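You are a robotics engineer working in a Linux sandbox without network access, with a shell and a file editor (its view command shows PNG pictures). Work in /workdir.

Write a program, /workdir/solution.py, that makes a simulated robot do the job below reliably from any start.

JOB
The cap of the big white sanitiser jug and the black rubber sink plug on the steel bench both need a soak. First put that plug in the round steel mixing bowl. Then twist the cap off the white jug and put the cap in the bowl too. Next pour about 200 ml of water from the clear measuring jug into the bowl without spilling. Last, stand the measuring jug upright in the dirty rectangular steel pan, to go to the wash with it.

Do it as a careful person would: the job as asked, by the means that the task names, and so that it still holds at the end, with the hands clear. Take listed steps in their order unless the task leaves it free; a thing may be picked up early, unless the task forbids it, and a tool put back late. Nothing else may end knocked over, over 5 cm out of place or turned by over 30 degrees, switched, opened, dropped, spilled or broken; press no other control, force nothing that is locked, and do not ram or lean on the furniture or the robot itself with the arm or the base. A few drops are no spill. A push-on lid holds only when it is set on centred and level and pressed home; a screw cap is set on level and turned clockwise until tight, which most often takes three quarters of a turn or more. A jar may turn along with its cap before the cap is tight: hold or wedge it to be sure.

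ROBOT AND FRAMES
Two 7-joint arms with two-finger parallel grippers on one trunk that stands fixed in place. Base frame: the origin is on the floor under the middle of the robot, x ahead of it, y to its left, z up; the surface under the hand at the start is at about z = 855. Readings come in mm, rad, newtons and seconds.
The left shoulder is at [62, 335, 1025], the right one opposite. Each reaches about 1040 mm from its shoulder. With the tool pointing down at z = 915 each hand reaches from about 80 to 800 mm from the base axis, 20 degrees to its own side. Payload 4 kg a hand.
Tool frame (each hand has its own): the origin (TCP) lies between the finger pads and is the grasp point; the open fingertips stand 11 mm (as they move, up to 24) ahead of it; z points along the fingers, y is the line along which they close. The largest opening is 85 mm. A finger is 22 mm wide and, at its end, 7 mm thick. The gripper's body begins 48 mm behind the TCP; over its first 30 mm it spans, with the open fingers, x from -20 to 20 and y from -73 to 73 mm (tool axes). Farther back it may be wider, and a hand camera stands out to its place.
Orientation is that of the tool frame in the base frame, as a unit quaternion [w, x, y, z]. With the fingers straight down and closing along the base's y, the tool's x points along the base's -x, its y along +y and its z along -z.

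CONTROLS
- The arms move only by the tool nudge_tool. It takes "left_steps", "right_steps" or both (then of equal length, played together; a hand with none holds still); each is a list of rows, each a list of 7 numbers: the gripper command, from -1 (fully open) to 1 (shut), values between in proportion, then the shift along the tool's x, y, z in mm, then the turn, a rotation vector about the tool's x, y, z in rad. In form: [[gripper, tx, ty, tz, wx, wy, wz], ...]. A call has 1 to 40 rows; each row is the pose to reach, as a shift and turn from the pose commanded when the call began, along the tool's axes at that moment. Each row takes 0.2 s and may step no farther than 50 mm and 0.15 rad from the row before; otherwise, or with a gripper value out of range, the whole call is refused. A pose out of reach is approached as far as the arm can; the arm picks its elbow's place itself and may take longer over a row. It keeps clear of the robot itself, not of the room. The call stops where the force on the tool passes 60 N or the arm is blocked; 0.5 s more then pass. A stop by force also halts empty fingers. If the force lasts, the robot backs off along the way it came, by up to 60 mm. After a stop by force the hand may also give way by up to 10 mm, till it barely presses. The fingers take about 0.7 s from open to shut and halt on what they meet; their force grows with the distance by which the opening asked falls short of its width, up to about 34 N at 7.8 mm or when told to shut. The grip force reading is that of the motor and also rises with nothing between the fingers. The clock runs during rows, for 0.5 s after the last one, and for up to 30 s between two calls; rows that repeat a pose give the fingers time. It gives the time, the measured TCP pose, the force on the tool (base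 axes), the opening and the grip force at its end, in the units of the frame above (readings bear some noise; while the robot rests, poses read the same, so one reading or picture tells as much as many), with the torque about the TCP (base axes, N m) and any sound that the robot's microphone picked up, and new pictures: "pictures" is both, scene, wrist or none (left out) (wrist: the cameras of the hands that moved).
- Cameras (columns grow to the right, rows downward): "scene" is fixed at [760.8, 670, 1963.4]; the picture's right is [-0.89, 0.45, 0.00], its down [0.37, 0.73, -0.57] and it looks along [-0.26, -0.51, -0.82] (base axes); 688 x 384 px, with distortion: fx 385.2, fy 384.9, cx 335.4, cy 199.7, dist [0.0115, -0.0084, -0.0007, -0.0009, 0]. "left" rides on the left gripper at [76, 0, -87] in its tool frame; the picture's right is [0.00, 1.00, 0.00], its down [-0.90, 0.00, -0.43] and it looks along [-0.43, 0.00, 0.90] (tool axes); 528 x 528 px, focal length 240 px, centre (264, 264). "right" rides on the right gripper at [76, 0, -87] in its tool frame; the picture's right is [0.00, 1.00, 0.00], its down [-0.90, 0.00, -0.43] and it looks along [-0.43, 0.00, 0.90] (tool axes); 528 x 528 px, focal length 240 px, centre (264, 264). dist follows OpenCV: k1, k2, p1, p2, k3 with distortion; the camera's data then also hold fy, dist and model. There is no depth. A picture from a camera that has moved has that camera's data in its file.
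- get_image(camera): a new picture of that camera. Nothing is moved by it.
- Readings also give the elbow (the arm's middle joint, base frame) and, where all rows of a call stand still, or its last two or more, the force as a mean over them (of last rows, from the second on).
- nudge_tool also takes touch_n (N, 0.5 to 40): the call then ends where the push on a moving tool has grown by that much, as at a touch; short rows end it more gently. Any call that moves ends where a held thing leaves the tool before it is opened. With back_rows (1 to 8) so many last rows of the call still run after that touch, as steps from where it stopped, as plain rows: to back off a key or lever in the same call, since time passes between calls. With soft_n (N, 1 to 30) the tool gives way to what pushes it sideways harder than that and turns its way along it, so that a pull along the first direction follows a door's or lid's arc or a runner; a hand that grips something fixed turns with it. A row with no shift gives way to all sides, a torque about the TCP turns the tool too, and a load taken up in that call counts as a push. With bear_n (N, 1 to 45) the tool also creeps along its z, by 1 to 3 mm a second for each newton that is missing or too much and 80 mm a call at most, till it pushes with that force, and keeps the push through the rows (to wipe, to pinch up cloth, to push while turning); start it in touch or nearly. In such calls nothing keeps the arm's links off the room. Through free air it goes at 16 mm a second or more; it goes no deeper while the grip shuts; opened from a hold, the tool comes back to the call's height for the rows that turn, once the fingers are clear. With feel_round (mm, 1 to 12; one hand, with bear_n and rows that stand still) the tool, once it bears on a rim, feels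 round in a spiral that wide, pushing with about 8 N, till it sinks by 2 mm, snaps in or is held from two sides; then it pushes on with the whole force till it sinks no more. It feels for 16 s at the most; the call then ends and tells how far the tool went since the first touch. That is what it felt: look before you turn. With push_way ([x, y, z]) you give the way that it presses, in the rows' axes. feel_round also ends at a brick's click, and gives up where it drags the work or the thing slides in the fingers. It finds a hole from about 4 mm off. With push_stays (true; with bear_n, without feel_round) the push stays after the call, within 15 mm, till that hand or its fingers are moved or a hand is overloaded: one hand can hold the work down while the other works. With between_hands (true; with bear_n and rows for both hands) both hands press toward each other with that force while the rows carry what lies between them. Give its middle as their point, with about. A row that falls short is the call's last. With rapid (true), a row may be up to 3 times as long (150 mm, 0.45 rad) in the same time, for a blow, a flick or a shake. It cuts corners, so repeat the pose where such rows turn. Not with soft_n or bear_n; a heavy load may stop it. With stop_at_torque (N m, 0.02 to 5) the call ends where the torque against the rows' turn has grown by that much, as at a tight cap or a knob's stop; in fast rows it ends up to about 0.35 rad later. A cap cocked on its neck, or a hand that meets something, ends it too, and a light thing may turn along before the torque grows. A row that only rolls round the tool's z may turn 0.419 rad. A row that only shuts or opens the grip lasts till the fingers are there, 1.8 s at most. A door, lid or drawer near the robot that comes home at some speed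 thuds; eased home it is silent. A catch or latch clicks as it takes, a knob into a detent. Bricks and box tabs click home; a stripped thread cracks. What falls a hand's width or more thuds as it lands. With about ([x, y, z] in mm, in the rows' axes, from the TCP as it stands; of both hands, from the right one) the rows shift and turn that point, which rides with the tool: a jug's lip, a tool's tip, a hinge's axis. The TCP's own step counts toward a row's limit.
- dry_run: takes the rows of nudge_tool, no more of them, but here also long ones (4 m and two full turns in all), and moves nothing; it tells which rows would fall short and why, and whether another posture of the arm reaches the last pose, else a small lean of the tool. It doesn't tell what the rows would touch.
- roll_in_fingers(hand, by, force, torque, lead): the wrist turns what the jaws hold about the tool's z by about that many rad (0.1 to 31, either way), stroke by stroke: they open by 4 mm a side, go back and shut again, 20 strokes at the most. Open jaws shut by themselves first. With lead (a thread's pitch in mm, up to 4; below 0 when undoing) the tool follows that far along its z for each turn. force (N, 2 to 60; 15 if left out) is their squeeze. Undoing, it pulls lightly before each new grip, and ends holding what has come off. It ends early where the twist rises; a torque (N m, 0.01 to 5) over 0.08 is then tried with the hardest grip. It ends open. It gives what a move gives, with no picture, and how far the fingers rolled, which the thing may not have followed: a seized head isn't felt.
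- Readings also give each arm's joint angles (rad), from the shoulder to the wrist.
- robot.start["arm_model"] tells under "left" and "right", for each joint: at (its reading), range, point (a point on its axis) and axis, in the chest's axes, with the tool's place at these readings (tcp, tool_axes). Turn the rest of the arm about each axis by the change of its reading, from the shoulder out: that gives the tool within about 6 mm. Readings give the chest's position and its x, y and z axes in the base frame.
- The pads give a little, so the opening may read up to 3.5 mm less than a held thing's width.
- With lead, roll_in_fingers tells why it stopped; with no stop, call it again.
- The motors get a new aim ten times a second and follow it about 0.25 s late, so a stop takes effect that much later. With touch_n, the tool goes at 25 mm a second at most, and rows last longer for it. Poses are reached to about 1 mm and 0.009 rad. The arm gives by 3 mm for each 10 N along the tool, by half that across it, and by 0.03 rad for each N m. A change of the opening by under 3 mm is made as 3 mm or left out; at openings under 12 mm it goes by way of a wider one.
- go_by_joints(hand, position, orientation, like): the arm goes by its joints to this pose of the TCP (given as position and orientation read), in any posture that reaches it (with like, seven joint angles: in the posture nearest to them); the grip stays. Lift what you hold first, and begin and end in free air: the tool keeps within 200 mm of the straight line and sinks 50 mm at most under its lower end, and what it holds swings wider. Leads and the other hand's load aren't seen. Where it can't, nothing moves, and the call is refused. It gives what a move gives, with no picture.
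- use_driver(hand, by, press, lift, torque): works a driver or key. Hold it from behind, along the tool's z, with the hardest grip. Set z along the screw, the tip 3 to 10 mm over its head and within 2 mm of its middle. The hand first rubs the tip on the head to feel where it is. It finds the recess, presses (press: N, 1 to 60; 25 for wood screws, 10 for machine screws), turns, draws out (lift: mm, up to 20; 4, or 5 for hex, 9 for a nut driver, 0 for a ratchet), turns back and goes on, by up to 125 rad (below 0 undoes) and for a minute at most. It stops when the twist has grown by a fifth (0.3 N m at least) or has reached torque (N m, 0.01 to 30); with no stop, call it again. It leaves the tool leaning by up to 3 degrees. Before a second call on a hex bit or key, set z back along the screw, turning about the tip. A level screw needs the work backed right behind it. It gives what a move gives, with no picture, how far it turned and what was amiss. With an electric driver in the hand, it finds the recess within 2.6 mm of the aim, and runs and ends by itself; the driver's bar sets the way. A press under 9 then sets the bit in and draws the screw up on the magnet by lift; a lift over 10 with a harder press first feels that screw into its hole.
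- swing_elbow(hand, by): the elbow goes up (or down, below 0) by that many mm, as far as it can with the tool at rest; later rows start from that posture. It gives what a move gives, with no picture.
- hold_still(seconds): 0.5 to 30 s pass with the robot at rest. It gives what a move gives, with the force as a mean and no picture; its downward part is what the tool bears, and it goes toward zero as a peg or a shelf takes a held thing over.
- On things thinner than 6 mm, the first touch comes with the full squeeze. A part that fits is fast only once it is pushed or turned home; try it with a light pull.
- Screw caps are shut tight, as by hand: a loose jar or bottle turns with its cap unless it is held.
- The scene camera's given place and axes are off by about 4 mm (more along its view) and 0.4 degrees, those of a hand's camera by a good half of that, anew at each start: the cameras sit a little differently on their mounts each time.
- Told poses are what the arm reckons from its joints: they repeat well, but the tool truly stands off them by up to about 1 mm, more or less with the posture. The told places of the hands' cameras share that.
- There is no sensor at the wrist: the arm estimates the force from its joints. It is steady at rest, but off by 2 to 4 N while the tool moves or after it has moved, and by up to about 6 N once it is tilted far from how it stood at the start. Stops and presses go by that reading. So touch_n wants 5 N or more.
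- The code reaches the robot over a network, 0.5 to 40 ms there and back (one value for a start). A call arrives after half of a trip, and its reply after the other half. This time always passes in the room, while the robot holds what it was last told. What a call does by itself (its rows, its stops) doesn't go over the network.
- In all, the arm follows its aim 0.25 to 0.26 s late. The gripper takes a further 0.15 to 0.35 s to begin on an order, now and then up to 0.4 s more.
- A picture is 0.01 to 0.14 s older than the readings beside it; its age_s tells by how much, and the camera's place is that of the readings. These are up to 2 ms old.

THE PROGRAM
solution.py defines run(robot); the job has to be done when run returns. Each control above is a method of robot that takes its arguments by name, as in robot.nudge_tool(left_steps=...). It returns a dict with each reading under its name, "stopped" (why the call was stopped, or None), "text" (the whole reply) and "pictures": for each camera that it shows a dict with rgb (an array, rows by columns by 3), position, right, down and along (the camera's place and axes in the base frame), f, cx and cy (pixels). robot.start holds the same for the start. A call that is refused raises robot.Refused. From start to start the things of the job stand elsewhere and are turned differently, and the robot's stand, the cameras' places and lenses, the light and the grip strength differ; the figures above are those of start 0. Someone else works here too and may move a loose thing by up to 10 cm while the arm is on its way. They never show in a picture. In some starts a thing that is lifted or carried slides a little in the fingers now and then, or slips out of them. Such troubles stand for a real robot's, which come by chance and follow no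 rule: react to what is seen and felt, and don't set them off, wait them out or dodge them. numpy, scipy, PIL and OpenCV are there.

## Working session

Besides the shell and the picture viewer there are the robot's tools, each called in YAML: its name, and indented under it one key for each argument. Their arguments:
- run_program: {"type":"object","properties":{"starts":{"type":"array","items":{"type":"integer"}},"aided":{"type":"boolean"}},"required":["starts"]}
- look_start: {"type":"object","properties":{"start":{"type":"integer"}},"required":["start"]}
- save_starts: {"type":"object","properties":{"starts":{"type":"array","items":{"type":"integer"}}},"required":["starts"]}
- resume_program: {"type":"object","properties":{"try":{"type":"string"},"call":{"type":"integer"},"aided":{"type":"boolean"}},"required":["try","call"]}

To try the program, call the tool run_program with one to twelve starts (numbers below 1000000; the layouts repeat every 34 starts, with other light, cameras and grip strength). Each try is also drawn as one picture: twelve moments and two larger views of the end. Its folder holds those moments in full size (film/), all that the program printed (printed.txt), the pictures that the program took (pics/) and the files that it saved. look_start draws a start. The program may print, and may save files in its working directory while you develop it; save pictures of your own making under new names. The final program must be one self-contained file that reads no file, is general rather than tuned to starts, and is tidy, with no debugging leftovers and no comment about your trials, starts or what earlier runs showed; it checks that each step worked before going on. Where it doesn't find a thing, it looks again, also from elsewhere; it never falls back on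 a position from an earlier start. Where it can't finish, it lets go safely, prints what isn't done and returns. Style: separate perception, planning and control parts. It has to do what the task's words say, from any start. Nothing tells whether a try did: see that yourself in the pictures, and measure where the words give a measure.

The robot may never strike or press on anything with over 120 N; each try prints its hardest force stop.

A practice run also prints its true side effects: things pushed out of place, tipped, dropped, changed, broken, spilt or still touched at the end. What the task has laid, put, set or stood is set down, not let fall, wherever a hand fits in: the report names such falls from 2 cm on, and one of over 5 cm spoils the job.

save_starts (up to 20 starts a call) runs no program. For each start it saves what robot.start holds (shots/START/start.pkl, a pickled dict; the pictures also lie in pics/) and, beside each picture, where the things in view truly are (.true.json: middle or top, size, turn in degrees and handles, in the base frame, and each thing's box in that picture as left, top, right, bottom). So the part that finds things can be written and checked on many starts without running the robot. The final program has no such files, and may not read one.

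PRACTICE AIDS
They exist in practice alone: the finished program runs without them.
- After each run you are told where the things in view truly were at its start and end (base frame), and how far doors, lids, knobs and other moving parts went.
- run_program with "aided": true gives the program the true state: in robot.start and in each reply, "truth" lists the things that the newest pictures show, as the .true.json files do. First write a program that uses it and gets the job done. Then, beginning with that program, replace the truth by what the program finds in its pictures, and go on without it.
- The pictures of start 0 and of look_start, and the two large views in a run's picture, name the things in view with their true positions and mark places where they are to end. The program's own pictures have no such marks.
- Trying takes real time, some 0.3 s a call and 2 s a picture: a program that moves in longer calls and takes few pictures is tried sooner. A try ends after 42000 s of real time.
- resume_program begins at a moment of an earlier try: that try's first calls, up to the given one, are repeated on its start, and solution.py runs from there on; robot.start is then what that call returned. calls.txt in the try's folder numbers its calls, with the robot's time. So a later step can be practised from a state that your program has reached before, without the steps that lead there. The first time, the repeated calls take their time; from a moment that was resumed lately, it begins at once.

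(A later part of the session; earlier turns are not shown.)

```bash
cd /workdir; cat src/b3_jug.py src/c_plan.py src/c2_pour.py src/d_control.py
```

```text
# ======================================================================================
# Perception: the water, and the measuring jug in the hand
# ======================================================================================

WATER_EDGE = pieces(ring(1.0, 0.0, 72))
ROUNDED_WATER_EDGE = 2.0
FINGERTIP_ON_WALL = np.array([54.0, 0.0, 96.0])
GRIPPED_CLEARLY, CARRIED_CLEARLY = 0.36, 0.28


def inner_radius(height):
    return 47.7 + 0.068 * height


def water_merit(views, discs):
    """How clearly the water's bluish top shows as each level disc (x, y, z, radius)."""
    edges = discs[:, None, None, :3] + discs[:, 3, None, None, None] * WATER_EDGE
    return mean_of_seen([view.tint_step(edges) for view in views])


def standing_level(views, jug):
    """The water's height in the standing jug, from views to either side of it, and how clearly it shows."""
    rim, _ = climb(lambda rows: match(views, placed(JUG_RIM_EDGE, rows), FINE), [*jug.foot, jug.yaw], (1, 1, 2, 0.02))
    discs = np.array([[*(rim[:3] + level * UP), inner_radius(level)] for level in np.arange(4.0, 110.0)])
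    disc, score = climb(lambda rows: water_merit(views, rows), discs[water_merit(views, discs).argmax()], (1, 1, 1, 0.5))
    return disc[2] - rim[2], score


def held_level(view, held):
    """The water's height in the jug that hangs upright in the hand, and how clearly it shows."""
    def merit(rows):
        middles = held.in_base(rows[:, 2:] * UP, view.tool) + rows * [1, 1, 0]
        discs = np.column_stack([middles, inner_radius(rows[:, 2])])
        return water_merit([view], discs) - 0.02 * (rows[:, :2] ** 2).sum(axis=1)

    rows = grid([0.0], [0.0], np.arange(4.0, 110.0))
    best, score = climb(merit, rows[merit(rows).argmax()], (0.5, 0.5, 0.5), 4)
    return best[2] + ROUNDED_WATER_EDGE, score


def held_outline(eye):
    """The measuring jug's edges as a camera close above its handle sees them, in the jug's own axes."""
    facing, near_side = azimuth(eye), np.sign(eye[1])
    flare = (JUG_RIM_RADIUS - JUG_FOOT_RADIUS) / JUG_HEIGHT
    half = np.arccos(np.clip((JUG_FOOT_RADIUS + flare * eye[2]) / np.hypot(*eye[:2]), -1, 1))
    walls = [line(*((JUG_FOOT_RADIUS + flare * z) * heading(facing + off) + z * UP for z in (8, 115)), 20)
             for off in (half, -half)]
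    foot = ring(JUG_FOOT_RADIUS, -0.5, 20, facing - half, facing + half)
    rim = jug_rim(96)
    across = 0.8 * unit(np.cross(np.gradient(rim, axis=0), rim - eye))
    handle = [line([63, -8 * near_side, 137.6], [84, -8 * near_side, 137.6], 10),
              line([63, 8 * near_side, 129.4], [84, 8 * near_side, 129.4], 10),
              line([88.7, 0, 30], [88.7, 0, 80], 8), line([100.4, 0, 30], [100.4, 0, 66], 8)]
    return np.vstack(walls + handle + [pieces(curve) for curve in (foot, rim + across, rim - across)])


def fit_held_jug(view, held, spread, guesses):
    """The jug's place in the hand that fits the view best, and how well.

    Changes from `held` are rows of a shift and a turn about the inner fingertip, in the jug's own axes;
    `spread` is their likely size, and the search starts from the best of `guesses`.
    """
    def changed(change):
        turn = turned(change[3:])
        return HeldJug(held.foot + held.axes @ (change[:3] + FINGERTIP_ON_WALL - turn @ FINGERTIP_ON_WALL), held.axes @ turn)

    def moved(outline, changes):
        own = np.einsum("nij,pkj->npki", turned(changes[:, 3:]), outline - FINGERTIP_ON_WALL)
        return held.in_base(own + FINGERTIP_ON_WALL + changes[:, None, None, :3], view.tool)

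    def improved(start, blur, step, rounds):
        jug = changed(start)
        outline = held_outline(jug.axes.T @ (view.tool.axes.T @ (view.eye - view.tool.point) - jug.foot))
        outline = outline[view.edges(jug.in_base(outline, view.tool), blur)[1]]
        # Step along the combinations of changes that each shift the outline by about a pixel.
        pixels = view.project(moved(outline, start + np.vstack([np.zeros(6), np.diag(spread) / 100])))
        normals = unit(pixels[0, :, 1] - pixels[0, :, 0])[:, ::-1] * [1, -1]
        shifts = 100 * ((pixels[1:] - pixels[0]).mean(axis=2) * normals).sum(axis=2)
        weights, directions = np.linalg.eigh(shifts @ shifts.T / len(outline) + 0.5 * np.eye(6))
        basis = (directions / np.sqrt(weights)).T * spread

        def merit(rows):
            changes = start + rows @ basis
            return match([view], moved(outline, changes), blur) - 0.006 * ((changes / spread) ** 2).sum(axis=1)

        best, score = climb(merit, np.zeros(6), [step] * 6, rounds)
        return start + best @ basis, score

    outline = held_outline(held.axes.T @ (view.tool.axes.T @ (view.eye - view.tool.point) - held.foot))
    values = match([view], moved(outline, guesses), COARSE)
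    rough, _ = max((improved(guesses[i], COARSE, 1.0, 1) for i in np.argsort(-values)[:3]), key=lambda pair: pair[1])
    change, score = improved(rough, FINE, 0.5, 3)
    return changed(change), score


def see_gripped_jug(view, jug):
    """The standing jug's place in the fingers that are round it, and how well it shows there."""
    side = np.sign(heading(jug.yaw) @ view.tool.axes[:, 1])
    axes = np.array([[0.0, side, 0.0], [side, 0.0, 0.0], [0.0, 0.0, -1.0]])
    offsets = np.arange(-6.0, 6.1, 1.5)
    spread = np.array([4.0, 6.0, 4.0, 0.004, 0.004, 0.03])
    return fit_held_jug(view, HeldJug(-axes @ JUG_GRIP, axes), spread, grid(offsets, offsets, offsets, [0], [0], [0]))


def see_carried_jug(view, gripped):
    """The jug's place in the hand, where it may have slid and tipped since it was gripped."""
    guesses = grid([0], [0], np.arange(-36.0, 3.0), [0], np.radians(np.arange(-8.0, 8.0, 0.5)), [0])
    return fit_held_jug(view, gripped, np.array([0.7, 2.0, 20.0, 0.02, 0.1, 0.05]), guesses)
# ======================================================================================
# Planning: poses, paths and the pour
# ======================================================================================

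REACH, LEAST_REACH = 724.0, 255.0
WRIST_BEND = 1.98
ROLL_RANGE = 2.75
CROWDED_X, BACK_OF_BENCH = 660.0, 770.0
HAND_BALLS = np.array([
    [0, 35, -5, 16], [0, -35, -5, 16], [0, 48, -60, 26], [0, -48, -60, 26], [0, 0, -100, 46],
    [0, 0, -150, 48], [0, 0, -200, 48], [0, 0, -255, 48], [0, 0, -310, 56],
    [74, 0, -100, 32], [62, 0, -140, 36]], float)


def pointing_down(camera_side):
    """Tool axes with the fingers straight down and the camera on the side of that heading."""
    x = heading(camera_side)
    return np.column_stack([x, np.cross(-UP, x), -UP])


def outward(side, point):
    """The heading from a shoulder to a point."""
    return azimuth(point - SHOULDER[side])


def leaning(toward, angle):
    """The rotation that swings fingers which point down out toward a heading."""
    return turned(angle * np.cross(heading(toward), UP))


def looking_down(eye, camera_side, slant=0.0):
    """The pose that has the hand's camera at `eye`, looking down or `slant` further forward."""
    axes = leaning(camera_side, CAMERA_PITCH + slant) @ pointing_down(camera_side)
    return Pose(eye - axes @ CAMERA_IN_TOOL, axes)


def elbow_for(side, pose):
    """The elbow's place when it is kept on top, or None where the wrist is out of reach."""
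    span = pose.wrist() - SHOULDER[side]
    length = np.linalg.norm(span)
    if not LEAST_REACH < length < REACH:
        return None
    along = (UPPER_ARM ** 2 - FOREARM ** 2 + length ** 2) / (2 * length)
    across = unit(UP - span * span[2] / length ** 2)
    return SHOULDER[side] + span * along / length + across * np.sqrt(max(UPPER_ARM ** 2 - along ** 2, 0))


def reachable(side, pose):
    elbow = elbow_for(side, pose)
    return elbow is not None and unit(pose.wrist() - elbow) @ pose.axes[:, 2] > np.cos(WRIST_BEND)


def within_reach(side, pose):
    """The pose, leaned outward or inward by as little as brings it within the arm's reach."""
    too_near = np.linalg.norm(pose.wrist() - SHOULDER[side]) <= LEAST_REACH
    for angle in np.arange(0.0, 1.0, 0.01) * (-1 if too_near else 1):
        leaned = Pose(pose.point, leaning(outward(side, pose.point), angle) @ pose.axes)
        if reachable(side, leaned):
            return leaned
    return pose


def lean_and_twist(side, pose):
    """Split a pose's axes into a lean from straight down and the camera's side, counted from outward."""
    axis = np.cross(-UP, pose.axes[:, 2])
    lean = axis / max(np.linalg.norm(axis), 1e-9) * np.arccos(np.clip(-pose.axes[2, 2], -1, 1))
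    return lean, wrap(azimuth(turned(-lean) @ pose.axes[:, 0]) - outward(side, pose.point))


def straight_path(side, start, goal, roll, step, turn):
    """Poses from start to goal, turning the way round that keeps the last joint, now at `roll`, in range."""
    (lean0, twist0), (lean1, twist1) = lean_and_twist(side, start), lean_and_twist(side, goal)
    change = wrap(twist1 - twist0)
    if abs(roll - change) > ROLL_RANGE and abs(change) > 0.5:
        change = min((change, change - 2 * np.pi * np.sign(change)), key=lambda c: abs(roll - c))
    side0 = twist0 + outward(side, start.point)
    sweep = change + wrap(outward(side, goal.point) - outward(side, start.point))
    angle = np.hypot(np.linalg.norm(lean1 - lean0), sweep)
    count = int(max(np.linalg.norm(goal.point - start.point) / step, angle / turn)) + 1
    path = []
    for share in np.arange(1, count + 1) / count:
        axes = turned(lean0 + share * (lean1 - lean0)) @ pointing_down(side0 + share * sweep)
        path.append(within_reach(side, Pose(start.point + share * (goal.point - start.point), axes)))
    return path


def gap_to_posts(centres, radii, posts):
    """The least gap between balls and upright cylinders (foot, radius, height)."""
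    gap = np.inf
    for foot, radius, height in posts:
        beside = np.linalg.norm(centres[:, :2] - foot[:2], axis=1) - radius
        above = centres[:, 2] - foot[2] - height
        distance = np.where((beside > 0) & (above > 0), np.hypot(beside, above), np.maximum(beside, above))
        gap = min(gap, (distance - radii).min())
    return gap


def clearance(side, pose, posts):
    """The least gap between the hand or the forearm and the posts."""
    pose = within_reach(side, pose)
    centres, radii = pose.point + HAND_BALLS[:, :3] @ pose.axes.T, HAND_BALLS[:, 3]
    elbow = elbow_for(side, pose)
    if elbow is not None:
        centres = np.vstack([centres, np.linspace(pose.wrist(), elbow, 6)])
        radii = np.append(radii, np.full(6, 48.0))
    return gap_to_posts(centres, radii, posts)


def posts_of(things, leave_out=()):
    """The known things as upright cylinders."""
    shapes = {"sanitiser": [(SANITISER_RADIUS + 2, 262.0), (CAP_RADIUS + 2, SANITISER_HEIGHT)],
              "bowl": [(BOWL_RADIUS, BOWL_HEIGHT)], "jug": [(JUG_HANDLE, JUG_HEIGHT)]}
    return [(things[name].foot, *shape) for name in shapes if name in things and name not in leave_out
            for shape in shapes[name]]


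def best_pinch(side, point, posts):
    """The downward pinch at a point that keeps the hand farthest from the things around it."""
    def merit(pose):
        reach_back = max((pose.point + HAND_BALLS[:, :3] @ pose.axes.T)[:, 0] + HAND_BALLS[:, 3])
        gap = min(clearance(side, pose.shifted(rise * UP), posts) for rise in (0, 60, 120, 200))
        twist = abs(lean_and_twist(side, pose)[1])
        return min(gap, 50.0) - 0.5 * max(reach_back - CROWDED_X, 0) - 4 * twist

    twists = np.radians(np.arange(-135, 136, 15))
    return max((Pose(point, pointing_down(outward(side, point) + twist)) for twist in twists), key=merit)
def jug_pinch(jug):
    """The pinch on the measuring jug, with the camera on the side that twists the wrist least."""
    point = jug.at(JUG_GRIP[2]) + JUG_GRIP[0] * heading(jug.yaw)
    poses = [Pose(point, pointing_down(jug.yaw + quarter)) for quarter in (np.pi / 2, -np.pi / 2)]
    return min(poses, key=lambda pose: abs(lean_and_twist("right", pose)[1]))


JUG_INNER_FLOOR, JUG_OVERFLOW_RADIUS = 5.0, 61.2
CARRY_TILT, POUR_RATE = np.radians(38), np.radians(0.5)
LIP_SHORT_OF_MIDDLE, RIM_GAP = 60.0, 14.0
JUG_SKIN = np.vstack([np.linspace(ring(JUG_FOOT_RADIUS, 0.0, 36), ring(JUG_RIM_RADIUS, JUG_HEIGHT, 36), 30).reshape(-1, 3),
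                      np.linspace([-57.0, 0.0, 105.0], JUG_LIP, 10)])


def volume_at(level):
    """The water in the upright jug."""
    return np.pi * inner_radius((level + JUG_INNER_FLOOR) / 2) ** 2 * (level - JUG_INNER_FLOOR) / 1000


def volume_kept(tilt):
    """The water that the jug keeps when it is tipped so far."""
    heights = np.arange(JUG_INNER_FLOOR + 0.5, JUG_HEIGHT)
    radii = inner_radius(heights)
    wet = np.clip(((JUG_HEIGHT - heights) / np.tan(tilt) - JUG_OVERFLOW_RADIUS) / radii, -1, 1)
    return (radii ** 2 * (np.arccos(-wet) + wet * np.sqrt(1 - wet ** 2))).sum() / 1000


def tilt_keeping(volume):
    tilts = np.radians(np.arange(89.0, 20.0, -0.5))
    return np.interp(volume, [volume_kept(tilt) for tilt in tilts], tilts)


def pouring(held, bowl, yaw, tilt):
    """The tool pose with the jug tipped over the bowl, its lip as low as its body's way over the rim allows."""
    axes = turned(yaw * UP) @ turned([0.0, -tilt, 0.0])
    lip = LIP_SHORT_OF_MIDDLE * heading(yaw)
    skin = lip + (JUG_SKIN - JUG_LIP) @ axes.T
    off_rim = np.abs(np.hypot(skin[:, 0], skin[:, 1]) - (BOWL_RADIUS - 3))
    over = np.sqrt(np.maximum((RIM_GAP + 4) ** 2 - off_rim ** 2, 0)) - 4
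    height = BOWL_HEIGHT + max((over - skin[:, 2])[off_rim < RIM_GAP + 4].max(), RIM_GAP)
    return held.pose_for(JUG_LIP, bowl.foot + lip + height * UP, axes)


def entry(held, bowl, yaw, steepest):
    """The least tilt at which the arm can bring the jug in over the bowl's rim, and the pose for that."""
    for tilt in np.append(np.arange(CARRY_TILT, steepest, 0.02), steepest):
        pose = pouring(held, bowl, yaw, tilt)
        lowest = held.in_base(JUG_SKIN, pose)[:, 2].min()
        pose = pose.shifted((BENCH + BOWL_HEIGHT + 2 * RIM_GAP - lowest) * UP)
        if reachable("right", pose):
            break
    return tilt, pose


def pouring_yaw(held, bowl, posts):
    """The handle's heading for the pour: away from the shoulder, as far as the room round the bowl allows."""
    def merit(off):
        yaw = outward("right", bowl.foot) + off
        poses = [pouring(held, bowl, yaw, tilt) for tilt in (0.8, 1.05, 1.4)]
        skin = np.vstack([held.in_base(JUG_SKIN[::7], pose) for pose in poses])
        gap = min([clearance("right", pose, posts) for pose in poses] + [gap_to_posts(skin, 0.0, posts)])
        twist = max(abs(lean_and_twist("right", pose)[1]) for pose in poses)
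        out_of_reach = sum(not reachable("right", pose) for pose in poses)
        return (min(gap, 70.0) - 0.7 * max(skin[:, 0].max() - BACK_OF_BENCH, 0) - 10 * abs(off)
                - 200 * max(twist - 2.2, 0) - 100 * out_of_reach)

    return outward("right", bowl.foot) + max(np.radians(np.arange(-50, 51, 5)), key=merit)
# ======================================================================================
# Control: moving, gripping and weighing
# ======================================================================================

MAX_ROWS, MAX_STEP, MAX_TURN = 40, 48.0, 0.145


class Hand:
    """One arm with its gripper."""

    def __init__(self, rig, side):
        self.rig, self.side = rig, side
        self.grip = -1.0
        self.roll_sign = 1.0 if side == "left" else -1.0

    def read(self, name):
        return np.array(self.rig.readings[f"{self.side}_{name}"], float)

    @property
    def pose(self):
        return Pose(self.read("position"), Rotation.from_quat(np.roll(self.read("orientation"), -1)).as_matrix())

    @property
    def roll(self):
        """The last joint's angle, counted about the tool's z."""
        return self.roll_sign * self.read("joint angles")[6]

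    def holds(self, width, tolerance):
        return abs(self.read("opening") - width) < tolerance

    def nudge(self, rows, **options):
        steps = [[self.grip, *map(float, row)] for row in rows]
        return self.rig.call("nudge_tool", pictures="none", **{f"{self.side}_steps": steps}, **options)

    def follow(self, path, **options):
        """Go through the poses; False where the robot stopped or fell short."""
        path = list(path)
        while path:
            start, rows = self.pose, [np.zeros(6)]
            while path and len(rows) <= MAX_ROWS:
                row = np.append(start.axes.T @ (path[0].point - start.point), turn_of(start.axes.T @ path[0].axes))
                if np.linalg.norm(row[3:]) > 2.5:
                    break
                change = row - rows[-1]
                excess = max(np.linalg.norm(change[:3]) / MAX_STEP, np.linalg.norm(change[3:]) / MAX_TURN)
                if excess > 1:
                    rows.append(rows[-1] + change / np.ceil(excess))
                else:
                    rows.append(row)
                    path.pop(0)
            if len(rows) == 1 or self.nudge(rows[1:], **options)["stopped"]:
                return False
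            now = self.pose
            if (np.linalg.norm(start.axes.T @ (now.point - start.point) - rows[-1][:3]) > 8
                    or np.linalg.norm(turn_of(now.axes.T @ start.axes @ turned(rows[-1][3:]))) > 0.07):
                return False
        return True

    def move(self, goal, step=40.0, turn=0.13, **options):
        return self.follow(straight_path(self.side, self.pose, goal, self.roll, step, turn), **options)

    def rise(self, z, step=30.0):
        return self.pose.point[2] > z - 3 or self.move(self.pose.at_height(z), step)

    def travel(self, goal, height, step=40.0, turn=0.13):
        """Go to the goal by way of a safe height."""
        if flat_distance(goal.point, self.pose.point) > 25:
            if not self.rise(height, step):
                return False
            if goal.point[2] < height - 3 and not self.move(goal.at_height(height), step, turn):
                return False
        return self.move(goal, step, turn)

    def lower_to_touch(self, goal, force):
        """Go slowly to the goal, or until the hand meets something; how far above the goal it ends."""
        self.move(goal, step=4.0, touch_n=force)
        return self.pose.point[2] - goal.point[2]

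    def set_opening(self, width):
        self.grip = float(np.clip(1 - 2 * width / FULL_OPENING, -1, 1))
        self.nudge([np.zeros(6)])

    def twist(self, angle, rate=0.4, **options):
        """Roll about the tool's z by `rate` a row."""
        count = int(abs(angle) / rate) + 1
        return self.nudge([[0, 0, 0, 0, 0, angle * (i + 1) / count] for i in range(count)], **options)

    def go_by_joints(self, pose, like):
        x, y, z, w = Rotation.from_matrix(pose.axes).as_quat()
        self.rig.call("go_by_joints", hand=self.side, position=pose.point.tolist(),
                      orientation=[float(w), float(x), float(y), float(z)], like=list(like))

    def load(self):
        """The weight that hangs on the tool."""
        self.rig.call("hold_still", seconds=0.5)
        return -self.read("mean force")[2]

    def look(self):
        """A picture by the hand's camera, once the arm has come to rest."""
        self.rig.call("hold_still", seconds=0.5)
        picture = self.rig.robot.get_image(camera=self.side)["pictures"][self.side]
        return View(picture, self.pose, self.read("opening"))


class Rig:
    """The robot with its latest readings."""

    def __init__(self, robot):
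        self.robot, self.readings = robot, dict(robot.start)
        self.left, self.right = Hand(self, "left"), Hand(self, "right")

    def call(self, control, **arguments):
        reply = getattr(self.robot, control)(**arguments)
        self.readings.update(reply)
        return reply
```

```bash
cd /workdir; cat src/e_job.py
```

```text
# ======================================================================================
# The job
# ======================================================================================

TRIES = 5
TRANSIT, CARRY_HEIGHT = 1225.0, BOWL_HEIGHT + 35
ELBOW_UP = (0.0, -0.3, 0.0, 1.3, 0.0, 1.6, 0.0)
LOOKOUTS = np.array([[340, 440, 1420], [400, 190, 1400], [470, 600, 1370], [480, 330, 1350], [340, 50, 1380]], float)
CALLED = {"plug": "the sink plug", "cap": "the cap", "bowl": "the mixing bowl", "sanitiser": "the sanitiser jug",
          "jug": "the measuring jug", "pan": "the pan"}


@dataclass
class Small:
    """How a small thing is handled: the TCP's height over its foot, its width, and its spot in the bowl."""
    grip_height: float
    width: float
    tolerance: float
    off_middle: float
    lies_on: float


SMALL = {"plug": Small(38.0, 19.0, 8.0, 0.0, BOWL_FLOOR), "cap": Small(25.0, 44.0, 4.0, 42.0, 11.0)}


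def require(done, what):
    if not done:
        raise Failure(what)


class Bench:
    """What is known of the things on the bench, and the looking for them."""

    def __init__(self, rig):
        self.rig, self.things = rig, {}

    def __getitem__(self, name):
        return self.things[name]

    def posts(self, *leave_out):
        return posts_of(self.things, leave_out)

    @staticmethod
    def lookout(hand, number):
        eye = LOOKOUTS[number] * [1, hand.roll_sign, 1]
        return looking_down(eye, 0.5 * outward(hand.side, eye) * (number > 0))

    def park(self, hand):
        require(hand.travel(self.lookout(hand, 0), TRANSIT), f"the {hand.side} hand could not get clear")

    def search(self, names, hands, not_at=()):
        """Look over the whole bench for things, from more places while one is missing; those not found."""
        views, missing = [], list(names)
        for numbers in ((1, 0), (2, 3, 4, 0)):
            for hand in hands:
                for number in numbers:
                    if hand.travel(self.lookout(hand, number), TRANSIT):
                        views.append(hand.look())
            for name in list(missing):
                shown = views if name in BULK or name == "pan" else without_bulk(views, self.things)
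                thing = FINDERS[name].find(shown, keep_off=not_at)
                if thing:
                    self.things[name] = thing
                    missing.remove(name)
            if not missing:
                break
        return missing

    def survey(self, names, hands, not_at=()):
        missing = self.search(names, hands, not_at)
        require(not missing, " and ".join(CALLED[name] for name in missing) + " could not be found")

    def moved(self, name, views):
        """Update a thing's place from views of it; how far it has moved, infinite where it isn't seen."""
        before = self.things[name].foot
        thing = FINDERS[name].find(views, before)
        if not thing:
            return np.inf
        self.things[name] = thing
        return flat_distance(thing.foot, before)

    def stays(self, name, hand, tolerance):
        """Whether the hand's camera sees the thing where it was; where it is not seen, it is searched for."""
        distance = self.moved(name, [hand.look()])
        if distance == np.inf:
            self.survey([name], [hand])
        return distance < tolerance


class SmallThings:
    """The left hand's work: the plug and the cap."""

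    def __init__(self, bench, hand):
        self.bench, self.hand = bench, hand
        self.holding = self.free_spot = self.sanitiser_yaw = None

    def holds(self, name):
        return self.hand.holds(SMALL[name].width, SMALL[name].tolerance)

    def take(self, name):
        """Shut the fingers on the thing; True where it is between them."""
        self.hand.set_opening(0)
        self.holding = name if self.holds(name) else None
        return self.holds(name)

    def release(self):
        self.hand.set_opening(min(max(self.hand.read("opening"), KNOB_WIDTH) + 14, FULL_OPENING))
        self.holding = None

    def pick_up(self, name):
        """Lift the thing off the bench."""
        bench, hand, small = self.bench, self.hand, SMALL[name]
        for _ in range(TRIES):
            pinch = best_pinch("left", bench[name].at(small.grip_height), bench.posts())
            require(hand.travel(pinch.at_height(TRANSIT), TRANSIT), f"{CALLED[name]} is out of reach")
            view = hand.look()
            if any([15 < bench.moved(other, [view]) < np.inf for other in (name, "sanitiser")]):
                continue
            require(hand.move(pinch.shifted(70 * UP)), f"the way to {CALLED[name]} is blocked")
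            hand.set_opening(small.width + 36)
            if not bench.stays(name, hand, 15):
                continue
            pinch = Pose(bench[name].at(small.grip_height), pinch.axes)
            hand.move(pinch.shifted(40 * UP))
            if hand.lower_to_touch(pinch, 8) < 6 and bench.moved(name, [hand.look()]) < 7:
                self.free_spot = bench[name].foot
                if self.take(name) and hand.rise(pinch.point[2] + 60) and self.holds(name):
                    return
                self.let_go()
                hand.set_opening(small.width + 36)
            hand.rise(pinch.point[2] + 70)
        raise Failure(f"{CALLED[name]} could not be picked up")

    def set_in_bowl(self, name):
        """Carry the held thing to the bowl and set it down there; False where it slips out on the way."""
        bench, hand, small = self.bench, self.hand, SMALL[name]

        def spot():
            toward = outward("left", bench["bowl"].foot)
            point = bench["bowl"].at(small.lies_on + small.grip_height + 2) - small.off_middle * heading(toward)
            return Pose(point, pointing_down(toward))

        for _ in range(TRIES):
            arrived = hand.travel(spot().at_height(BENCH + 205), TRANSIT, step=30)
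            if not self.holds(name):
                return False
            require(arrived, "the way to the bowl is blocked")
            if not bench.stays("bowl", hand, 15):
                continue
            hand.move(spot().at_height(BENCH + 190))
            if hand.lower_to_touch(spot(), 6) < 22:
                self.release()
                return True
            hand.rise(BENCH + 205)
        raise Failure(f"{CALLED[name]} could not be set down in the bowl")

    def lies_in_bowl(self, name):
        bench, hand = self.bench, self.hand
        for back, aside in ((0, 0), (-50, 40), (30, -40)):
            toward = outward("left", bench["bowl"].foot)
            point = bench["bowl"].at(250) - back * heading(toward) + aside * heading(toward + np.pi / 2)
            hand.rise(point[2])
            require(hand.travel(Pose(point, pointing_down(toward)), TRANSIT), "the way to the bowl is blocked")
            hand.set_opening(FULL_OPENING)
            view = hand.look()
            bench.moved("bowl", [view])
            if IN_BOWL[name].find([view], bench["bowl"].foot, 50, z=BENCH + SMALL[name].lies_on):
                return True
        return False

    def deliver(self, name):
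        """See the held thing into the bowl, and fetch it again where it has slipped out elsewhere."""
        for _ in range(TRIES):
            let_go_in_bowl = self.set_in_bowl(name)
            self.holding = None
            if self.lies_in_bowl(name):
                return
            if name == "cap" and self.centre_on_neck()[1]:
                self.take_cap_off()
            elif not self.bench.search([name], [self.hand]):
                self.pick_up(name)
            else:
                return require(let_go_in_bowl, f"{CALLED[name]} slipped out and could not be found")
        raise Failure(f"{CALLED[name]} did not stay in the hand")

    def centre_on_neck(self):
        """Hover over the sanitiser jug with the wrist wound up for unscrewing; the jug, and if its cap is on."""
        bench, hand = self.bench, self.hand
        for _ in range(TRIES):
            point = bench["sanitiser"].at(SANITISER_HEIGHT + 55)
            require(hand.travel(Pose(point, pointing_down(outward("left", point))), TRANSIT), "the cap is out of reach")
            views, sightings = [], []
            for roll in (-0.3, 1.3, 2.85):
                hand.twist(roll - hand.roll)
                views.append(hand.look())
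                if bench.moved("sanitiser", views[-1:]) > 15:
                    break
                sightings.append(bench["sanitiser"])
            if len(sightings) == 3:
                foot, misfit = without_camera_offset(views, sightings)
                if misfit < 2:
                    bench.things["sanitiser"] = Thing(foot, sanitiser_yaw(views, foot))
                    return bench["sanitiser"], cap_is_on(views, foot)
            elif bench.moved("sanitiser", views[-1:]) == np.inf:
                bench.survey(["sanitiser"], [hand])
        raise Failure("the sanitiser jug's neck could not be made out")

    def reach_round_neck(self, sanitiser, height):
        """Lower the open fingers round the neck; True where the jug is still there."""
        hand = self.hand
        grip = Pose(sanitiser.at(height), pointing_down(azimuth(hand.pose.axes[:, 0])))
        hand.move(grip.at_height(hand.pose.point[2]))
        return hand.lower_to_touch(grip, 8) < 4 and self.bench.moved("sanitiser", [hand.look()]) < 9

    def unscrew(self, extra_press):
        """One long stroke on the gripped cap, pressing the jug on the bench so that it doesn't turn along."""
        hand = self.hand
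        press = float(min(0.95 * hand.read("finger_force"), 34.0) + extra_press)
        start = hand.pose.point[2]
        hand.nudge([np.zeros(6)] * 6 + [[0, 0, 0, 0, 0, -0.025 * row] for row in range(1, 19)],
                   bear_n=press, push_stays=True)
        if hand.pose.point[2] < start - 18:
            return False
        hand.twist(-2.85 - hand.roll, rate=0.15, bear_n=18.0)
        seated = hand.pose
        hand.follow(seated.shifted(3 * row * UP) for row in range(1, 8))
        if hand.load() < SANITISER_WEIGHT / 2:
            return True
        hand.move(seated, step=3.0)
        return False

    def take_cap_off(self):
        """Twist the cap off and lift it."""
        for attempt in range(TRIES):
            sanitiser, capped = self.centre_on_neck()
            if attempt and not capped:
                return
            if self.sanitiser_yaw is None:
                self.sanitiser_yaw = sanitiser.yaw
            turns_along = abs(self.sanitiser_turn(sanitiser)) > 0.4
            if self.reach_round_neck(sanitiser, SANITISER_HEIGHT + 3) and self.take("cap"):
                self.holding = None
                if self.unscrew(min(3.0 * attempt, 10.0) if turns_along else 0.0) and self.holds("cap"):
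                    self.holding = "cap"
                    return
            self.hand.set_opening(FULL_OPENING)
            self.hand.rise(BENCH + SANITISER_HEIGHT + 55)
        raise Failure("the cap did not come off")

    def sanitiser_turn(self, sanitiser):
        """How far the sanitiser jug has turned since it was first seen closely."""
        return 0.0 if None in (sanitiser.yaw, self.sanitiser_yaw) else wrap(sanitiser.yaw - self.sanitiser_yaw)

    def set_sanitiser_straight(self):
        """Turn the open jug back by its neck where it has turned along with the cap."""
        hand = self.hand
        for _ in range(3):
            sanitiser, _ = self.centre_on_neck()
            turn = self.sanitiser_turn(sanitiser)
            if abs(turn) < np.radians(18):
                return
            hand.twist(-turn / 2 - hand.roll)
            if self.reach_round_neck(sanitiser, SANITISER_HEIGHT):
                hand.set_opening(0)
                hand.twist(turn, rate=0.1)
                hand.set_opening(FULL_OPENING)
            hand.rise(BENCH + SANITISER_HEIGHT + 55)
        raise Failure("the sanitiser jug could not be turned back")

    def plug_into_bowl(self):
        self.pick_up("plug")
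        self.deliver("plug")

    def cap_into_bowl(self):
        self.take_cap_off()
        self.deliver("cap")
        try:
            self.set_sanitiser_straight()
        except Failure as trouble:
            print(f"The sanitiser jug may stand turned: {trouble}.")
        self.bench.park(self.hand)

    def let_go(self):
        """Set down what the hand holds, where the bench is free."""
        hand, name = self.hand, self.holding
        if name and self.holds(name):
            spot = best_pinch("left", self.free_spot + SMALL[name].grip_height * UP, self.bench.posts())
            hand.travel(spot.shifted(60 * UP), TRANSIT)
            hand.lower_to_touch(spot, 6)
        self.release()


class MeasuringJug:
    """The right hand's work: the water and its jug."""

    def __init__(self, bench, hand):
        self.bench, self.hand = bench, hand
        self.gripped = self.held = self.level = self.keep = None

    def inspect(self):
        """Look closely at the standing jug, for its handle and its water; True where both are made out."""
        bench, hand = self.bench, self.hand
        aim = bench["jug"].foot
        toward = outward("right", aim)
        views = []
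        hand.rise(BENCH + 215)
        for back, aside, height in ((130, 0, 330), (45, -125, 305), (45, -70, 315), (45, 70, 315), (45, 125, 305)):
            pose = looking_down(aim - back * heading(toward) + aside * heading(toward + np.pi / 2) + height * UP, toward)
            if clearance("right", pose, bench.posts("jug", "bowl")) > 20:
                require(hand.move(pose), "the measuring jug is out of reach")
                views.append(hand.look())
        require(len(views) > 2, "there is no room to look at the measuring jug")
        rough = FINDERS["jug"].find(views, aim)
        jug = rough and TURNED_JUG.find(views, rough.foot, 6)
        if not jug:
            if not 15 < bench.moved("jug", views[-1:]) < np.inf:
                bench.survey(["jug"], [hand], not_at=[(aim, 40)])
            return False
        bench.things["jug"] = jug
        self.level, clearness = standing_level(views[1:], jug)
        return flat_distance(jug.foot, aim) < 20 and clearness > 0.25

    def pick_up(self):
        bench, hand = self.bench, self.hand
        for _ in range(TRIES):
            if not self.inspect():
                continue
            jug = bench["jug"]
            pinch = jug_pinch(jug)
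            require(hand.move(pinch.shifted(80 * UP)), "the measuring jug is out of reach")
            hand.set_opening(70)
            if not TURNED_JUG.find([hand.look()], jug.foot, 6):
                continue
            if hand.lower_to_touch(pinch, 7) < 4 and see_gripped_jug(hand.look(), jug)[1] > GRIPPED_CLEARLY:
                hand.set_opening(0)
                held, clearness = see_gripped_jug(hand.look(), jug)
                if hand.holds(JUG_GRIP_WIDTH, 3) and clearness > GRIPPED_CLEARLY:
                    self.gripped = self.held = held
                    return
                hand.set_opening(70)
            hand.rise(pinch.point[2] + 80, step=15)
        raise Failure("the measuring jug could not be picked up")

    def check_grip(self):
        """See how the jug sits in the fingers now; the view."""
        if not self.hand.holds(JUG_GRIP_WIDTH, 7):
            self.held = None
            raise Slipped("the measuring jug slipped out of the hand")
        view = self.hand.look()
        held, clearness = see_carried_jug(view, self.gripped)
        if clearness > CARRIED_CLEARLY:
            self.held = held
        return view

    def carry(self, pose, step=20.0, turn=0.08):
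        arrived = self.hand.move(pose, step, turn)
        view = self.check_grip()
        require(arrived, "the measuring jug's way is blocked")
        return view

    def handle_yaw(self):
        return azimuth(self.hand.pose.axes @ self.held.axes[:, 0])

    def hover(self, yaw):
        """Hold the jug upright over the place where it stood, higher than the bowl's rim; the view."""
        return self.carry(self.held.upright(self.bench["jug"].at(CARRY_HEIGHT), yaw))

    def lower(self, foot, yaw):
        """Lower the jug till it stands; False where something is in the way."""
        return self.hand.lower_to_touch(self.held.upright(foot - 25 * UP, yaw), 6) < 25 + 12

    def release(self):
        self.hand.set_opening(68)
        self.held = None
        self.hand.rise(max(self.hand.pose.point[2] + 30, BENCH + 215), step=15)

    def lift(self):
        """Take the jug up, and anew where it has slid far down in the fingers."""
        for _ in range(TRIES):
            if not self.held:
                self.pick_up()
            self.hover(self.handle_yaw())
            if np.linalg.norm(self.held.foot - self.gripped.foot) < 25:
                return
            if self.lower(self.bench["jug"].foot, self.handle_yaw()):
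                self.release()
        raise Failure("the measuring jug does not sit well in the fingers")

    def with_jug(self, action):
        """Do something with the jug in the hand, until it is done; a jug that slips out is looked for."""
        for _ in range(TRIES):
            try:
                self.lift()
                if action():
                    return True
            except Slipped:
                self.release()
        return False

    def bring_over_bowl(self, steepest):
        """Hold the jug tipped over the bowl, short of spilling; its yaw and tilt."""
        bench = self.bench
        for _ in range(TRIES):
            yaw = pouring_yaw(self.held, bench["bowl"], bench.posts("bowl", "jug"))
            self.hover(yaw)
            tilt, pose = entry(self.held, bench["bowl"], yaw, steepest)
            view = self.carry(pose, turn=0.06)
            distance = bench.moved("bowl", [view, bench.rig.left.look()])
            if distance < 15:
                return yaw, tilt
            if distance == np.inf:
                self.hover(yaw)
                bench.survey(["bowl"], [bench.rig.left])
        raise Failure("the bowl could not be made out for the pour")

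    def tip(self, yaw, start, end, rate):
        count = int(abs(end - start) / rate) + 1
        tilts = np.linspace(start, end, count + 1)[1:]
        return self.hand.follow(pouring(self.held, self.bench["bowl"], yaw, tilt) for tilt in tilts)

    def pour_once(self):
        """Tip the jug slowly to where it keeps all but the water asked for; True where that much is seen gone."""
        if self.keep is None:
            self.keep = volume_at(self.level) - POUR_ML
        first_drop, last_tilt = tilt_keeping(volume_at(self.level)), tilt_keeping(self.keep)
        yaw, carried = self.bring_over_bowl(first_drop - np.radians(9))
        free = self.tip(yaw, carried, first_drop - np.radians(4), np.radians(1.5))
        for aim in (last_tilt - np.radians(2.5), last_tilt, last_tilt):
            self.check_grip()
            tilt = self.held.tilt(self.hand.pose)
            if free and aim > tilt + np.radians(0.4):
                free = self.tip(yaw, tilt, aim, POUR_RATE)
        self.tip(yaw, self.held.tilt(self.hand.pose), carried, np.radians(3))
        self.hand.move(entry(self.held, self.bench["bowl"], yaw, carried)[1], 15, 0.06)
        level, clearness = held_level(self.hover(yaw), self.held)
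        return volume_at(level) < self.keep + 45 if clearness > 0.3 else free

    def pour(self):
        require(self.with_jug(self.pour_once), "too little water was seen to leave the measuring jug")

    def set_in_pan(self):
        """Stand the jug in the pan and let go; True where it is then seen standing there."""
        bench, hand = self.bench, self.hand
        for _ in range(TRIES):
            yaw = outward("right", bench["pan"].foot) + np.pi
            above = self.held.upright(bench["pan"].at(CARRY_HEIGHT) - 20 * heading(yaw), yaw)
            distance = bench.moved("pan", [self.carry(above, 25, 0.1)])
            if distance == np.inf:
                bench.survey(["pan"], [hand])
            if distance > 25:
                continue
            foot = bench["pan"].at(PAN_FLOOR) - 20 * heading(yaw)
            if self.lower(foot, yaw) and not 40 < bench.moved("pan", [hand.look()]) < np.inf:
                self.release()
                return self.stands_in_pan(foot, yaw)
            hand.rise(above.point[2], step=15)
        raise Failure("the measuring jug could not be set down in the pan")

    def stands_in_pan(self, foot, yaw):
        bench, hand = self.bench, self.hand
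        for back, aside in ((110, 0), (40, 80), (40, -80)):
            eye = foot + back * heading(yaw) + aside * heading(yaw + np.pi / 2) + 350 * UP
            hand.move(looking_down(eye, yaw + np.pi))
            view = hand.look()
            bench.moved("pan", [view])
            jug = TURNED_JUG.find([view], foot, 24, z=foot[2])
            if jug:
                bench.things["jug"] = Thing(np.append(jug.foot[:2], BENCH), jug.yaw)
                return flat_distance(jug.foot, bench["pan"].foot) < 85
        raise Failure("the measuring jug is not seen standing in the pan")

    def stand_in_pan(self):
        require(self.with_jug(self.set_in_pan), "the measuring jug could not be stood in the pan")
        self.bench.park(self.hand)

    def let_go(self):
        """Stand the held jug back where it stood."""
        if self.held:
            yaw = self.handle_yaw()
            self.hand.rise(BENCH + 290, step=15)
            self.hand.move(self.held.upright(self.bench["jug"].at(CARRY_HEIGHT), yaw), 20, 0.08)
            self.lower(self.bench["jug"].foot, yaw)
            self.release()


def run(robot):
    rig = Rig(robot)
    bench = Bench(rig)
    small, jug = SmallThings(bench, rig.left), MeasuringJug(bench, rig.right)

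    def look_round():
        for hand in (rig.left, rig.right):
            try:
                hand.go_by_joints(bench.lookout(hand, 0), ELBOW_UP)
            except robot.Refused:
                bench.park(hand)
        bench.survey(["bowl", "sanitiser", "pan", "plug", "jug"], [rig.left, rig.right])

    def give_up():
        for worker in (small, jug):
            try:
                worker.let_go()
                bench.park(worker.hand)
            except (Failure, robot.Refused) as trouble:
                print(f"While letting go: {trouble}.")

    steps = [("find the things", look_round), ("put the plug in the bowl", small.plug_into_bowl),
             ("put the cap in the bowl", small.cap_into_bowl), ("pour the water", jug.pour),
             ("stand the measuring jug in the pan", jug.stand_in_pan)]
    for number, (_, step) in enumerate(steps):
        try:
            step()
        except (Failure, robot.Refused) as trouble:
            print(f"Stopped: {trouble}. Not done: " + "; ".join(what for what, _ in steps[number:]) + ".")
            return give_up()
    print("Done.")
```

```bash
cd /workdir; cat src/z_log.py src/z_cyc.py src/z_cal.py src/build.sh; cat dev/ds.py dev/tr.sh dev/tl.py dev/sub.py; dev/tr.sh runs/019_start23
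```

```text
import pickle, sys, time
T, N, LOG = {}, [0], []
def note(rep):
    for t in rep.get('truth') or []: T[t['name']] = t
def P(*a):
    open('trace.txt', 'a').write(' '.join(str(np.round(x, 2)) if isinstance(x, (float, np.ndarray)) else str(x) for x in a) + '\n')
_call = Rig.call
def call(self, control, **a):
    if not T: note(self.robot.start)
    r = _call(self, control, **a); note(r)
    if r.get('stopped'): P('  stop', r['clock'], r['stopped'])
    return r
Rig.call = call
def look(self):
    self.rig.call("hold_still", seconds=0.5)
    r = self.rig.robot.get_image(camera=self.side); note(r); tag = sys._getframe(1).f_code.co_name
    if tag in ('<listcomp>', 'stays', 'check_grip'): tag = sys._getframe(2).f_code.co_name + '-' + tag
    pickle.dump({'pic': r['pictures'][self.side], 'truth': dict(T), 'cam': self.side, 'state': {k: v for k, v in self.rig.readings.items() if k not in ('pictures', 'truth', 'text')}}, open(f'v_{N[0]:03d}_{self.side}_{tag}.pkl', 'wb'))
    P('look', N[0], self.side, tag, self.rig.readings['clock']); N[0] += 1
    return View(r['pictures'][self.side], self.pose, self.read("opening"))
Hand.look = look
_best = Finder.best
def best(self, views, *a, **k):
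    t = _best(self, views, *a, **k); P('  find', self.merit.__name__, t.foot, float(np.degrees(t.yaw)), float(t.score)); return t
Finder.best = best
_fit = fit_held_jug
def fit_held_jug(view, held, *a):
    h, s = _fit(view, held, *a); P('  held', h.foot - held.foot, 'sag', float(np.degrees(turn_of(held.axes.T @ h.axes))[1]), 'tilt', float(np.degrees(h.tilt(view.tool))), 'true', T.get('measuring jug', {}).get('tilt'), float(s)); return h, s
_sl = standing_level
def standing_level(*a):
    r = _sl(*a); P('  level', float(r[0]), float(r[1])); return r
_follow = Hand.follow
def follow(self, path, **o):
    r = _follow(self, path, **o)
    if not r and 'touch_n' not in o: P('  short', self.side, self.pose.point, self.read('joint angles'), self.rig.readings['text'][:300])
    return r
Hand.follow = follow
def run(robot):
    rig = Rig(robot); bench = Bench(rig); small, jug = SmallThings(bench, rig.left), MeasuringJug(bench, rig.right); L, R = rig.left, rig.right
    for hand in (L, R): hand.go_by_joints(bench.lookout(hand, 0), ELBOW_UP)
    bench.survey(["bowl", "sanitiser", "pan", "plug", "jug"], [L, R])
    _c = Rig.call; out = []
    def call(self, control, **a):
        r = _c(self, control, **a)
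        if 'left the tool' in (r.get('stopped') or ''): print('SLIP', out, r['clock'], r['left_position'], r['right_position'])
        return r
    Rig.call = call
    try:
        for name in ('plug', 'cap'):
            if name == 'cap': small.take_cap_off()
            else: small.pick_up(name)
            for i in range(4):
                out[:] = [name, i]
                L.rise(TRANSIT)
                if small.holds(name): small.let_go()
                else: print('lost', name, i); L.look(); print(T['sink plug' if name == 'plug' else 'lid']); small.deliver(name); break
                L.rise(1100); bench.things[name] = Thing(small.free_spot); small.pick_up(name)
            else: small.deliver(name)
        bench.park(L); print('jug')
        for i in range(3):
            out[:] = ['jug', i]; jug.lift(); y = jug.handle_yaw()
            if i == 0:
                yaw = pouring_yaw(jug.held, bench['bowl'], bench.posts('bowl', 'jug')); jug.hover(yaw)
                t, pose = entry(jug.held, bench['bowl'], yaw, tilt_keeping(volume_at(jug.level)) - np.radians(9)); s = R.pose
                path = straight_path('right', s, pose, R.roll, 60, .15) + [pouring(jug.held, bench['bowl'], yaw, x) for x in np.arange(t, 1.42, .08)]
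                r = robot.dry_run(right_steps=[[1.0, *map(float, s.axes.T @ (p.point - s.point)), *map(float, turn_of(s.axes.T @ p.axes))] for p in path])
                print('entry', round(np.degrees(t)), len(path), r['text'][:150]); jug.hover(y)
            if i < 2: jug.lower(bench['jug'].foot, y); jug.release()
        jug.stand_in_pan(); print('ok')
    except Failure as e: print('FAIL', out, e)
def dump(self):
    bench, R = self.bench, self.hand
    def merit(p):
        p = np.append(p, BENCH); q = turned(-bench['pan'].yaw * UP) @ (p - bench['pan'].foot)
        return min(flat_distance(p, bench['bowl'].foot) - 150, max(abs(q[0]) - 162, abs(q[1]) - 132), flat_distance(p, SHOULDER['right']) - 430)
    lip = np.append(max(grid(np.arange(450., 640, 10), np.arange(-450., 0, 10)), key=merit), BENCH)
    yaw = outward('right', lip); B = Thing(lip - 50 * heading(yaw)); print('dump at', lip, merit(lip[:2]))
    self.hover(yaw); tilt, pose = entry(self.held, B, yaw, np.radians(55)); R.move(pose, 30, .12)
    R.follow(pouring(self.held, B, yaw, t).shifted(15 * UP) for t in np.radians(list(np.arange(62, 98, 5.)) + [98] * 8))
MeasuringJug.stand_in_pan = dump
#!/bin/bash
# build.sh [dev tails...] -> solution.py
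cd /workdir/src
python - "$@" <<'P'
import sys
parts=['a_head','b1_view','b2_find','b3_jug','c_plan','c2_pour','d_control','e_job']+sys.argv[1:]
open('../solution.py','w').write('\n\n\n'.join(open(p+'.py').read().strip('\n') for p in parts)+'\n')
P
cd ..; python -c "import solution"
from scipy import ndimage
import glob,pickle,numpy as np,cv2,sys,os
def build(parts):
    g={}; exec(''.join(open('/workdir/src/'+p).read()+'\n\n' for p in parts),g); return g
G=build([p for p in ['a_head.py','b1_view.py','b2_find.py','b3_jug.py','c_plan.py','c2_pour.py'] if os.path.exists('/workdir/src/'+p)]); globals().update({k:v for k,v in G.items() if not k.startswith('__')})
RUNS=sorted(glob.glob('/workdir/runs/01[23]_start*'),key=lambda s:int(s.split('start')[1]))
def files(run,*tags): return [f for f in sorted(glob.glob(run+'/v_*.pkl')) if any(f.endswith('_'+t+'.pkl') for t in tags) and '_scene_' not in f]
def view(f):
    d=pickle.load(open(f,'rb')); s=d['state']; c=d['cam']
    v=View(d['pic'],Pose(np.array(s[c+'_position']),Rotation.from_quat(np.roll(s[c+'_orientation'],-1)).as_matrix()),s[c+'_opening']); v.truth=d['truth']; v.name=f; v.state=s; return v
def views(run,*tags): return [view(f) for f in files(run,*tags)]
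def th(v,n):
    T=v.truth
    if n=='pan': t=T['gastro pan']; return Thing(np.array([*t['top'][:2],BENCH]),np.radians(t['yaw']))
    t=T[{'plug':'sink plug','bowl':'steel mixing bowl','sanitiser':'lid','cap':'lid','jug':'measuring jug'}[n]]
    f=np.array([*t['centre'][:2],BENCH]); y=np.radians(t['yaw'])
    if n=='jug': f=f-13.5*heading(y)
    if n=='sanitiser': y=np.radians(T['white sanitiser jug']['yaw'])+np.pi/2
    return Thing(f,y)
def draw(v,outs,s=2,box=None,im=None):
    im=cv2.resize((v.rgb if im is None else im).clip(0,255).astype(np.uint8),None,fx=s,fy=s,interpolation=cv2.INTER_CUBIC)
    for o,c in zip(outs,[(255,0,0),(0,255,0),(0,0,255),(255,255,0),(255,0,255)]*3):
        for u in v.project(o).reshape(-1,2,2).mean(1):
            if np.abs(u).max()<2000: cv2.circle(im,tuple(int(x) for x in ((u+.5)*s-.5)*16),12,c,-1,cv2.LINE_AA,4)
    if box is not None:
        im=cv2.copyMakeBorder(im,600,600,600,600,0); im=im[600+int(box[1]*s):,600+int(box[0]*s):][:int(box[2]*s),:int(box[3]*s)].copy()
    cv2.putText(im,v.name.split('start')[1][:-4],(3,12),0,.45,(255,255,0)); return im
def sheet(ims,cols,out='/workdir/view/m1.png'):
    ims=list(ims)
    while len(ims)%cols: ims.append(ims[0]*0)
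    cv2.imwrite(out,np.vstack([np.hstack(ims[i:i+cols]) for i in range(0,len(ims),cols)])[...,::-1])
def heat(a,xs,ys,title,w=430,h=600):
    im=cv2.applyColorMap(cv2.resize(((a-a.min())/(np.ptp(a)+1e-9)*255).astype(np.uint8)[::-1],(w,h),interpolation=cv2.INTER_NEAREST),cv2.COLORMAP_VIRIDIS)[...,::-1].copy()
    for x in xs[::max(len(xs)//8,1)]: cv2.putText(im,f'|{x:g}',(int((np.searchsorted(xs,x)+.5)/len(xs)*w),h-4),0,.4,(255,255,255))
    for y in ys[::max(len(ys)//14,1)]: cv2.putText(im,f'-{y:g}',(0,int(h-(np.searchsorted(ys,y)+.5)/len(ys)*h)+4),0,.4,(255,255,255))
    cv2.putText(im,f'{title} max {a.max():.2f}',(120,14),0,.5,(255,255,255)); return im
def peaks(a,xs,ys,n=5):
    m=(a==ndimage.maximum_filter(a,5)); i,j=np.nonzero(m); o=np.argsort(-a[i,j])[:n]
    return [(float(xs[j[k]]),float(ys[i[k]]),round(float(a[i[k],j[k]]),2)) for k in o]
#!/bin/bash
# tr.sh rundir [from-look-number]
grep -v -e "^look.*survey" $1/trace.txt | sed 's/ clock:.*//' | cut -c1-110 | awk -v n=${2:-0} '/^look/{on=($2>=n); if(on) printf "\n%s %s:", $2,$4; next}{sub(/^ +find /,""); gsub(/_merit/,""); gsub(/ 855\. */,""); gsub(/ +/," "); if(on||n==0) printf " %s;", $0}'; echo
import sys,glob,pickle
# tl.py rundir : print truth changes over the looks
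last={}
for f in sorted(glob.glob(sys.argv[1]+'/v_*.pkl')):
    d=pickle.load(open(f,'rb')); T=d['truth']; out=[]
    for n in sys.argv[2:] or ('steel mixing bowl','white sanitiser jug','measuring jug','sink plug','lid'):
        if n not in T: continue
        c=([int(x) for x in T[n]['centre']],int(T[n]['yaw']),T[n]['tilt'])
        if c!=last.get(n): out.append(f'{n.split()[-2] if " " in n else n} {c}')
        last[n]=c
    if out: print(f.split('/')[-1][2:-4],d['state']['clock'],'; '.join(out))
def sub(f,a,b):
    s=open('/workdir/src/'+f).read(); assert s.count(a)==1,(f,a,s.count(a)); open('/workdir/src/'+f,'w').write(s.replace(a,b))

0 search:
1 search:
2 search:
3 search: bowl [495.75 82.94] 0.0 0.71; sanitiser [492.25 355. ] 0.0 0.62; pan [ 635.25 -473.69 ] 10.39 0.62; plug [469.31 672.12] 0.0 0.74; round_jug [ 589. -155. ] 0.0 0.28;
4 pick_up: plug [471.38 671.75] 0.0 0.85; sanitiser [494.88 352.56] 0.0 0.36;
5 pick_up-stays: plug [471. 671.94] 0.0 0.75;
6 pick_up: plug [470.06 667.25] 0.0 0.5;
7 pick_up: plug [471.19 671.94] 0.0 0.84; sanitiser [494.31 352.75] 0.0 0.34;
8 pick_up-stays: plug [470.81 671.75] 0.0 0.71;
9 pick_up: plug [470.44 667.62] 0.0 0.5;
10 pick_up: plug [471. 672.12] 0.0 0.86; sanitiser [490. 355.] 0.0 0.33;
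11 pick_up-stays: plug [471. 671.94] 0.0 0.73;
12 pick_up: plug [470.25 667.44] 0.0 0.49;
13 pick_up: plug [471. 672.31] 0.0 0.85; sanitiser [489.81 355.56] 0.0 0.3;
14 pick_up-stays: plug [470.44 671.94] 0.0 0.73;
15 pick_up: plug [471.56 670.25] 0.0 0.5;
16 pick_up: plug [471. 671.94] 0.0 0.86; sanitiser [490.75 354.25] 0.0 0.32;
17 pick_up-stays: plug [470.81 672.12] 0.0 0.72;
18 pick_up: plug [470.81 668.38] 0.0 0.51;
```

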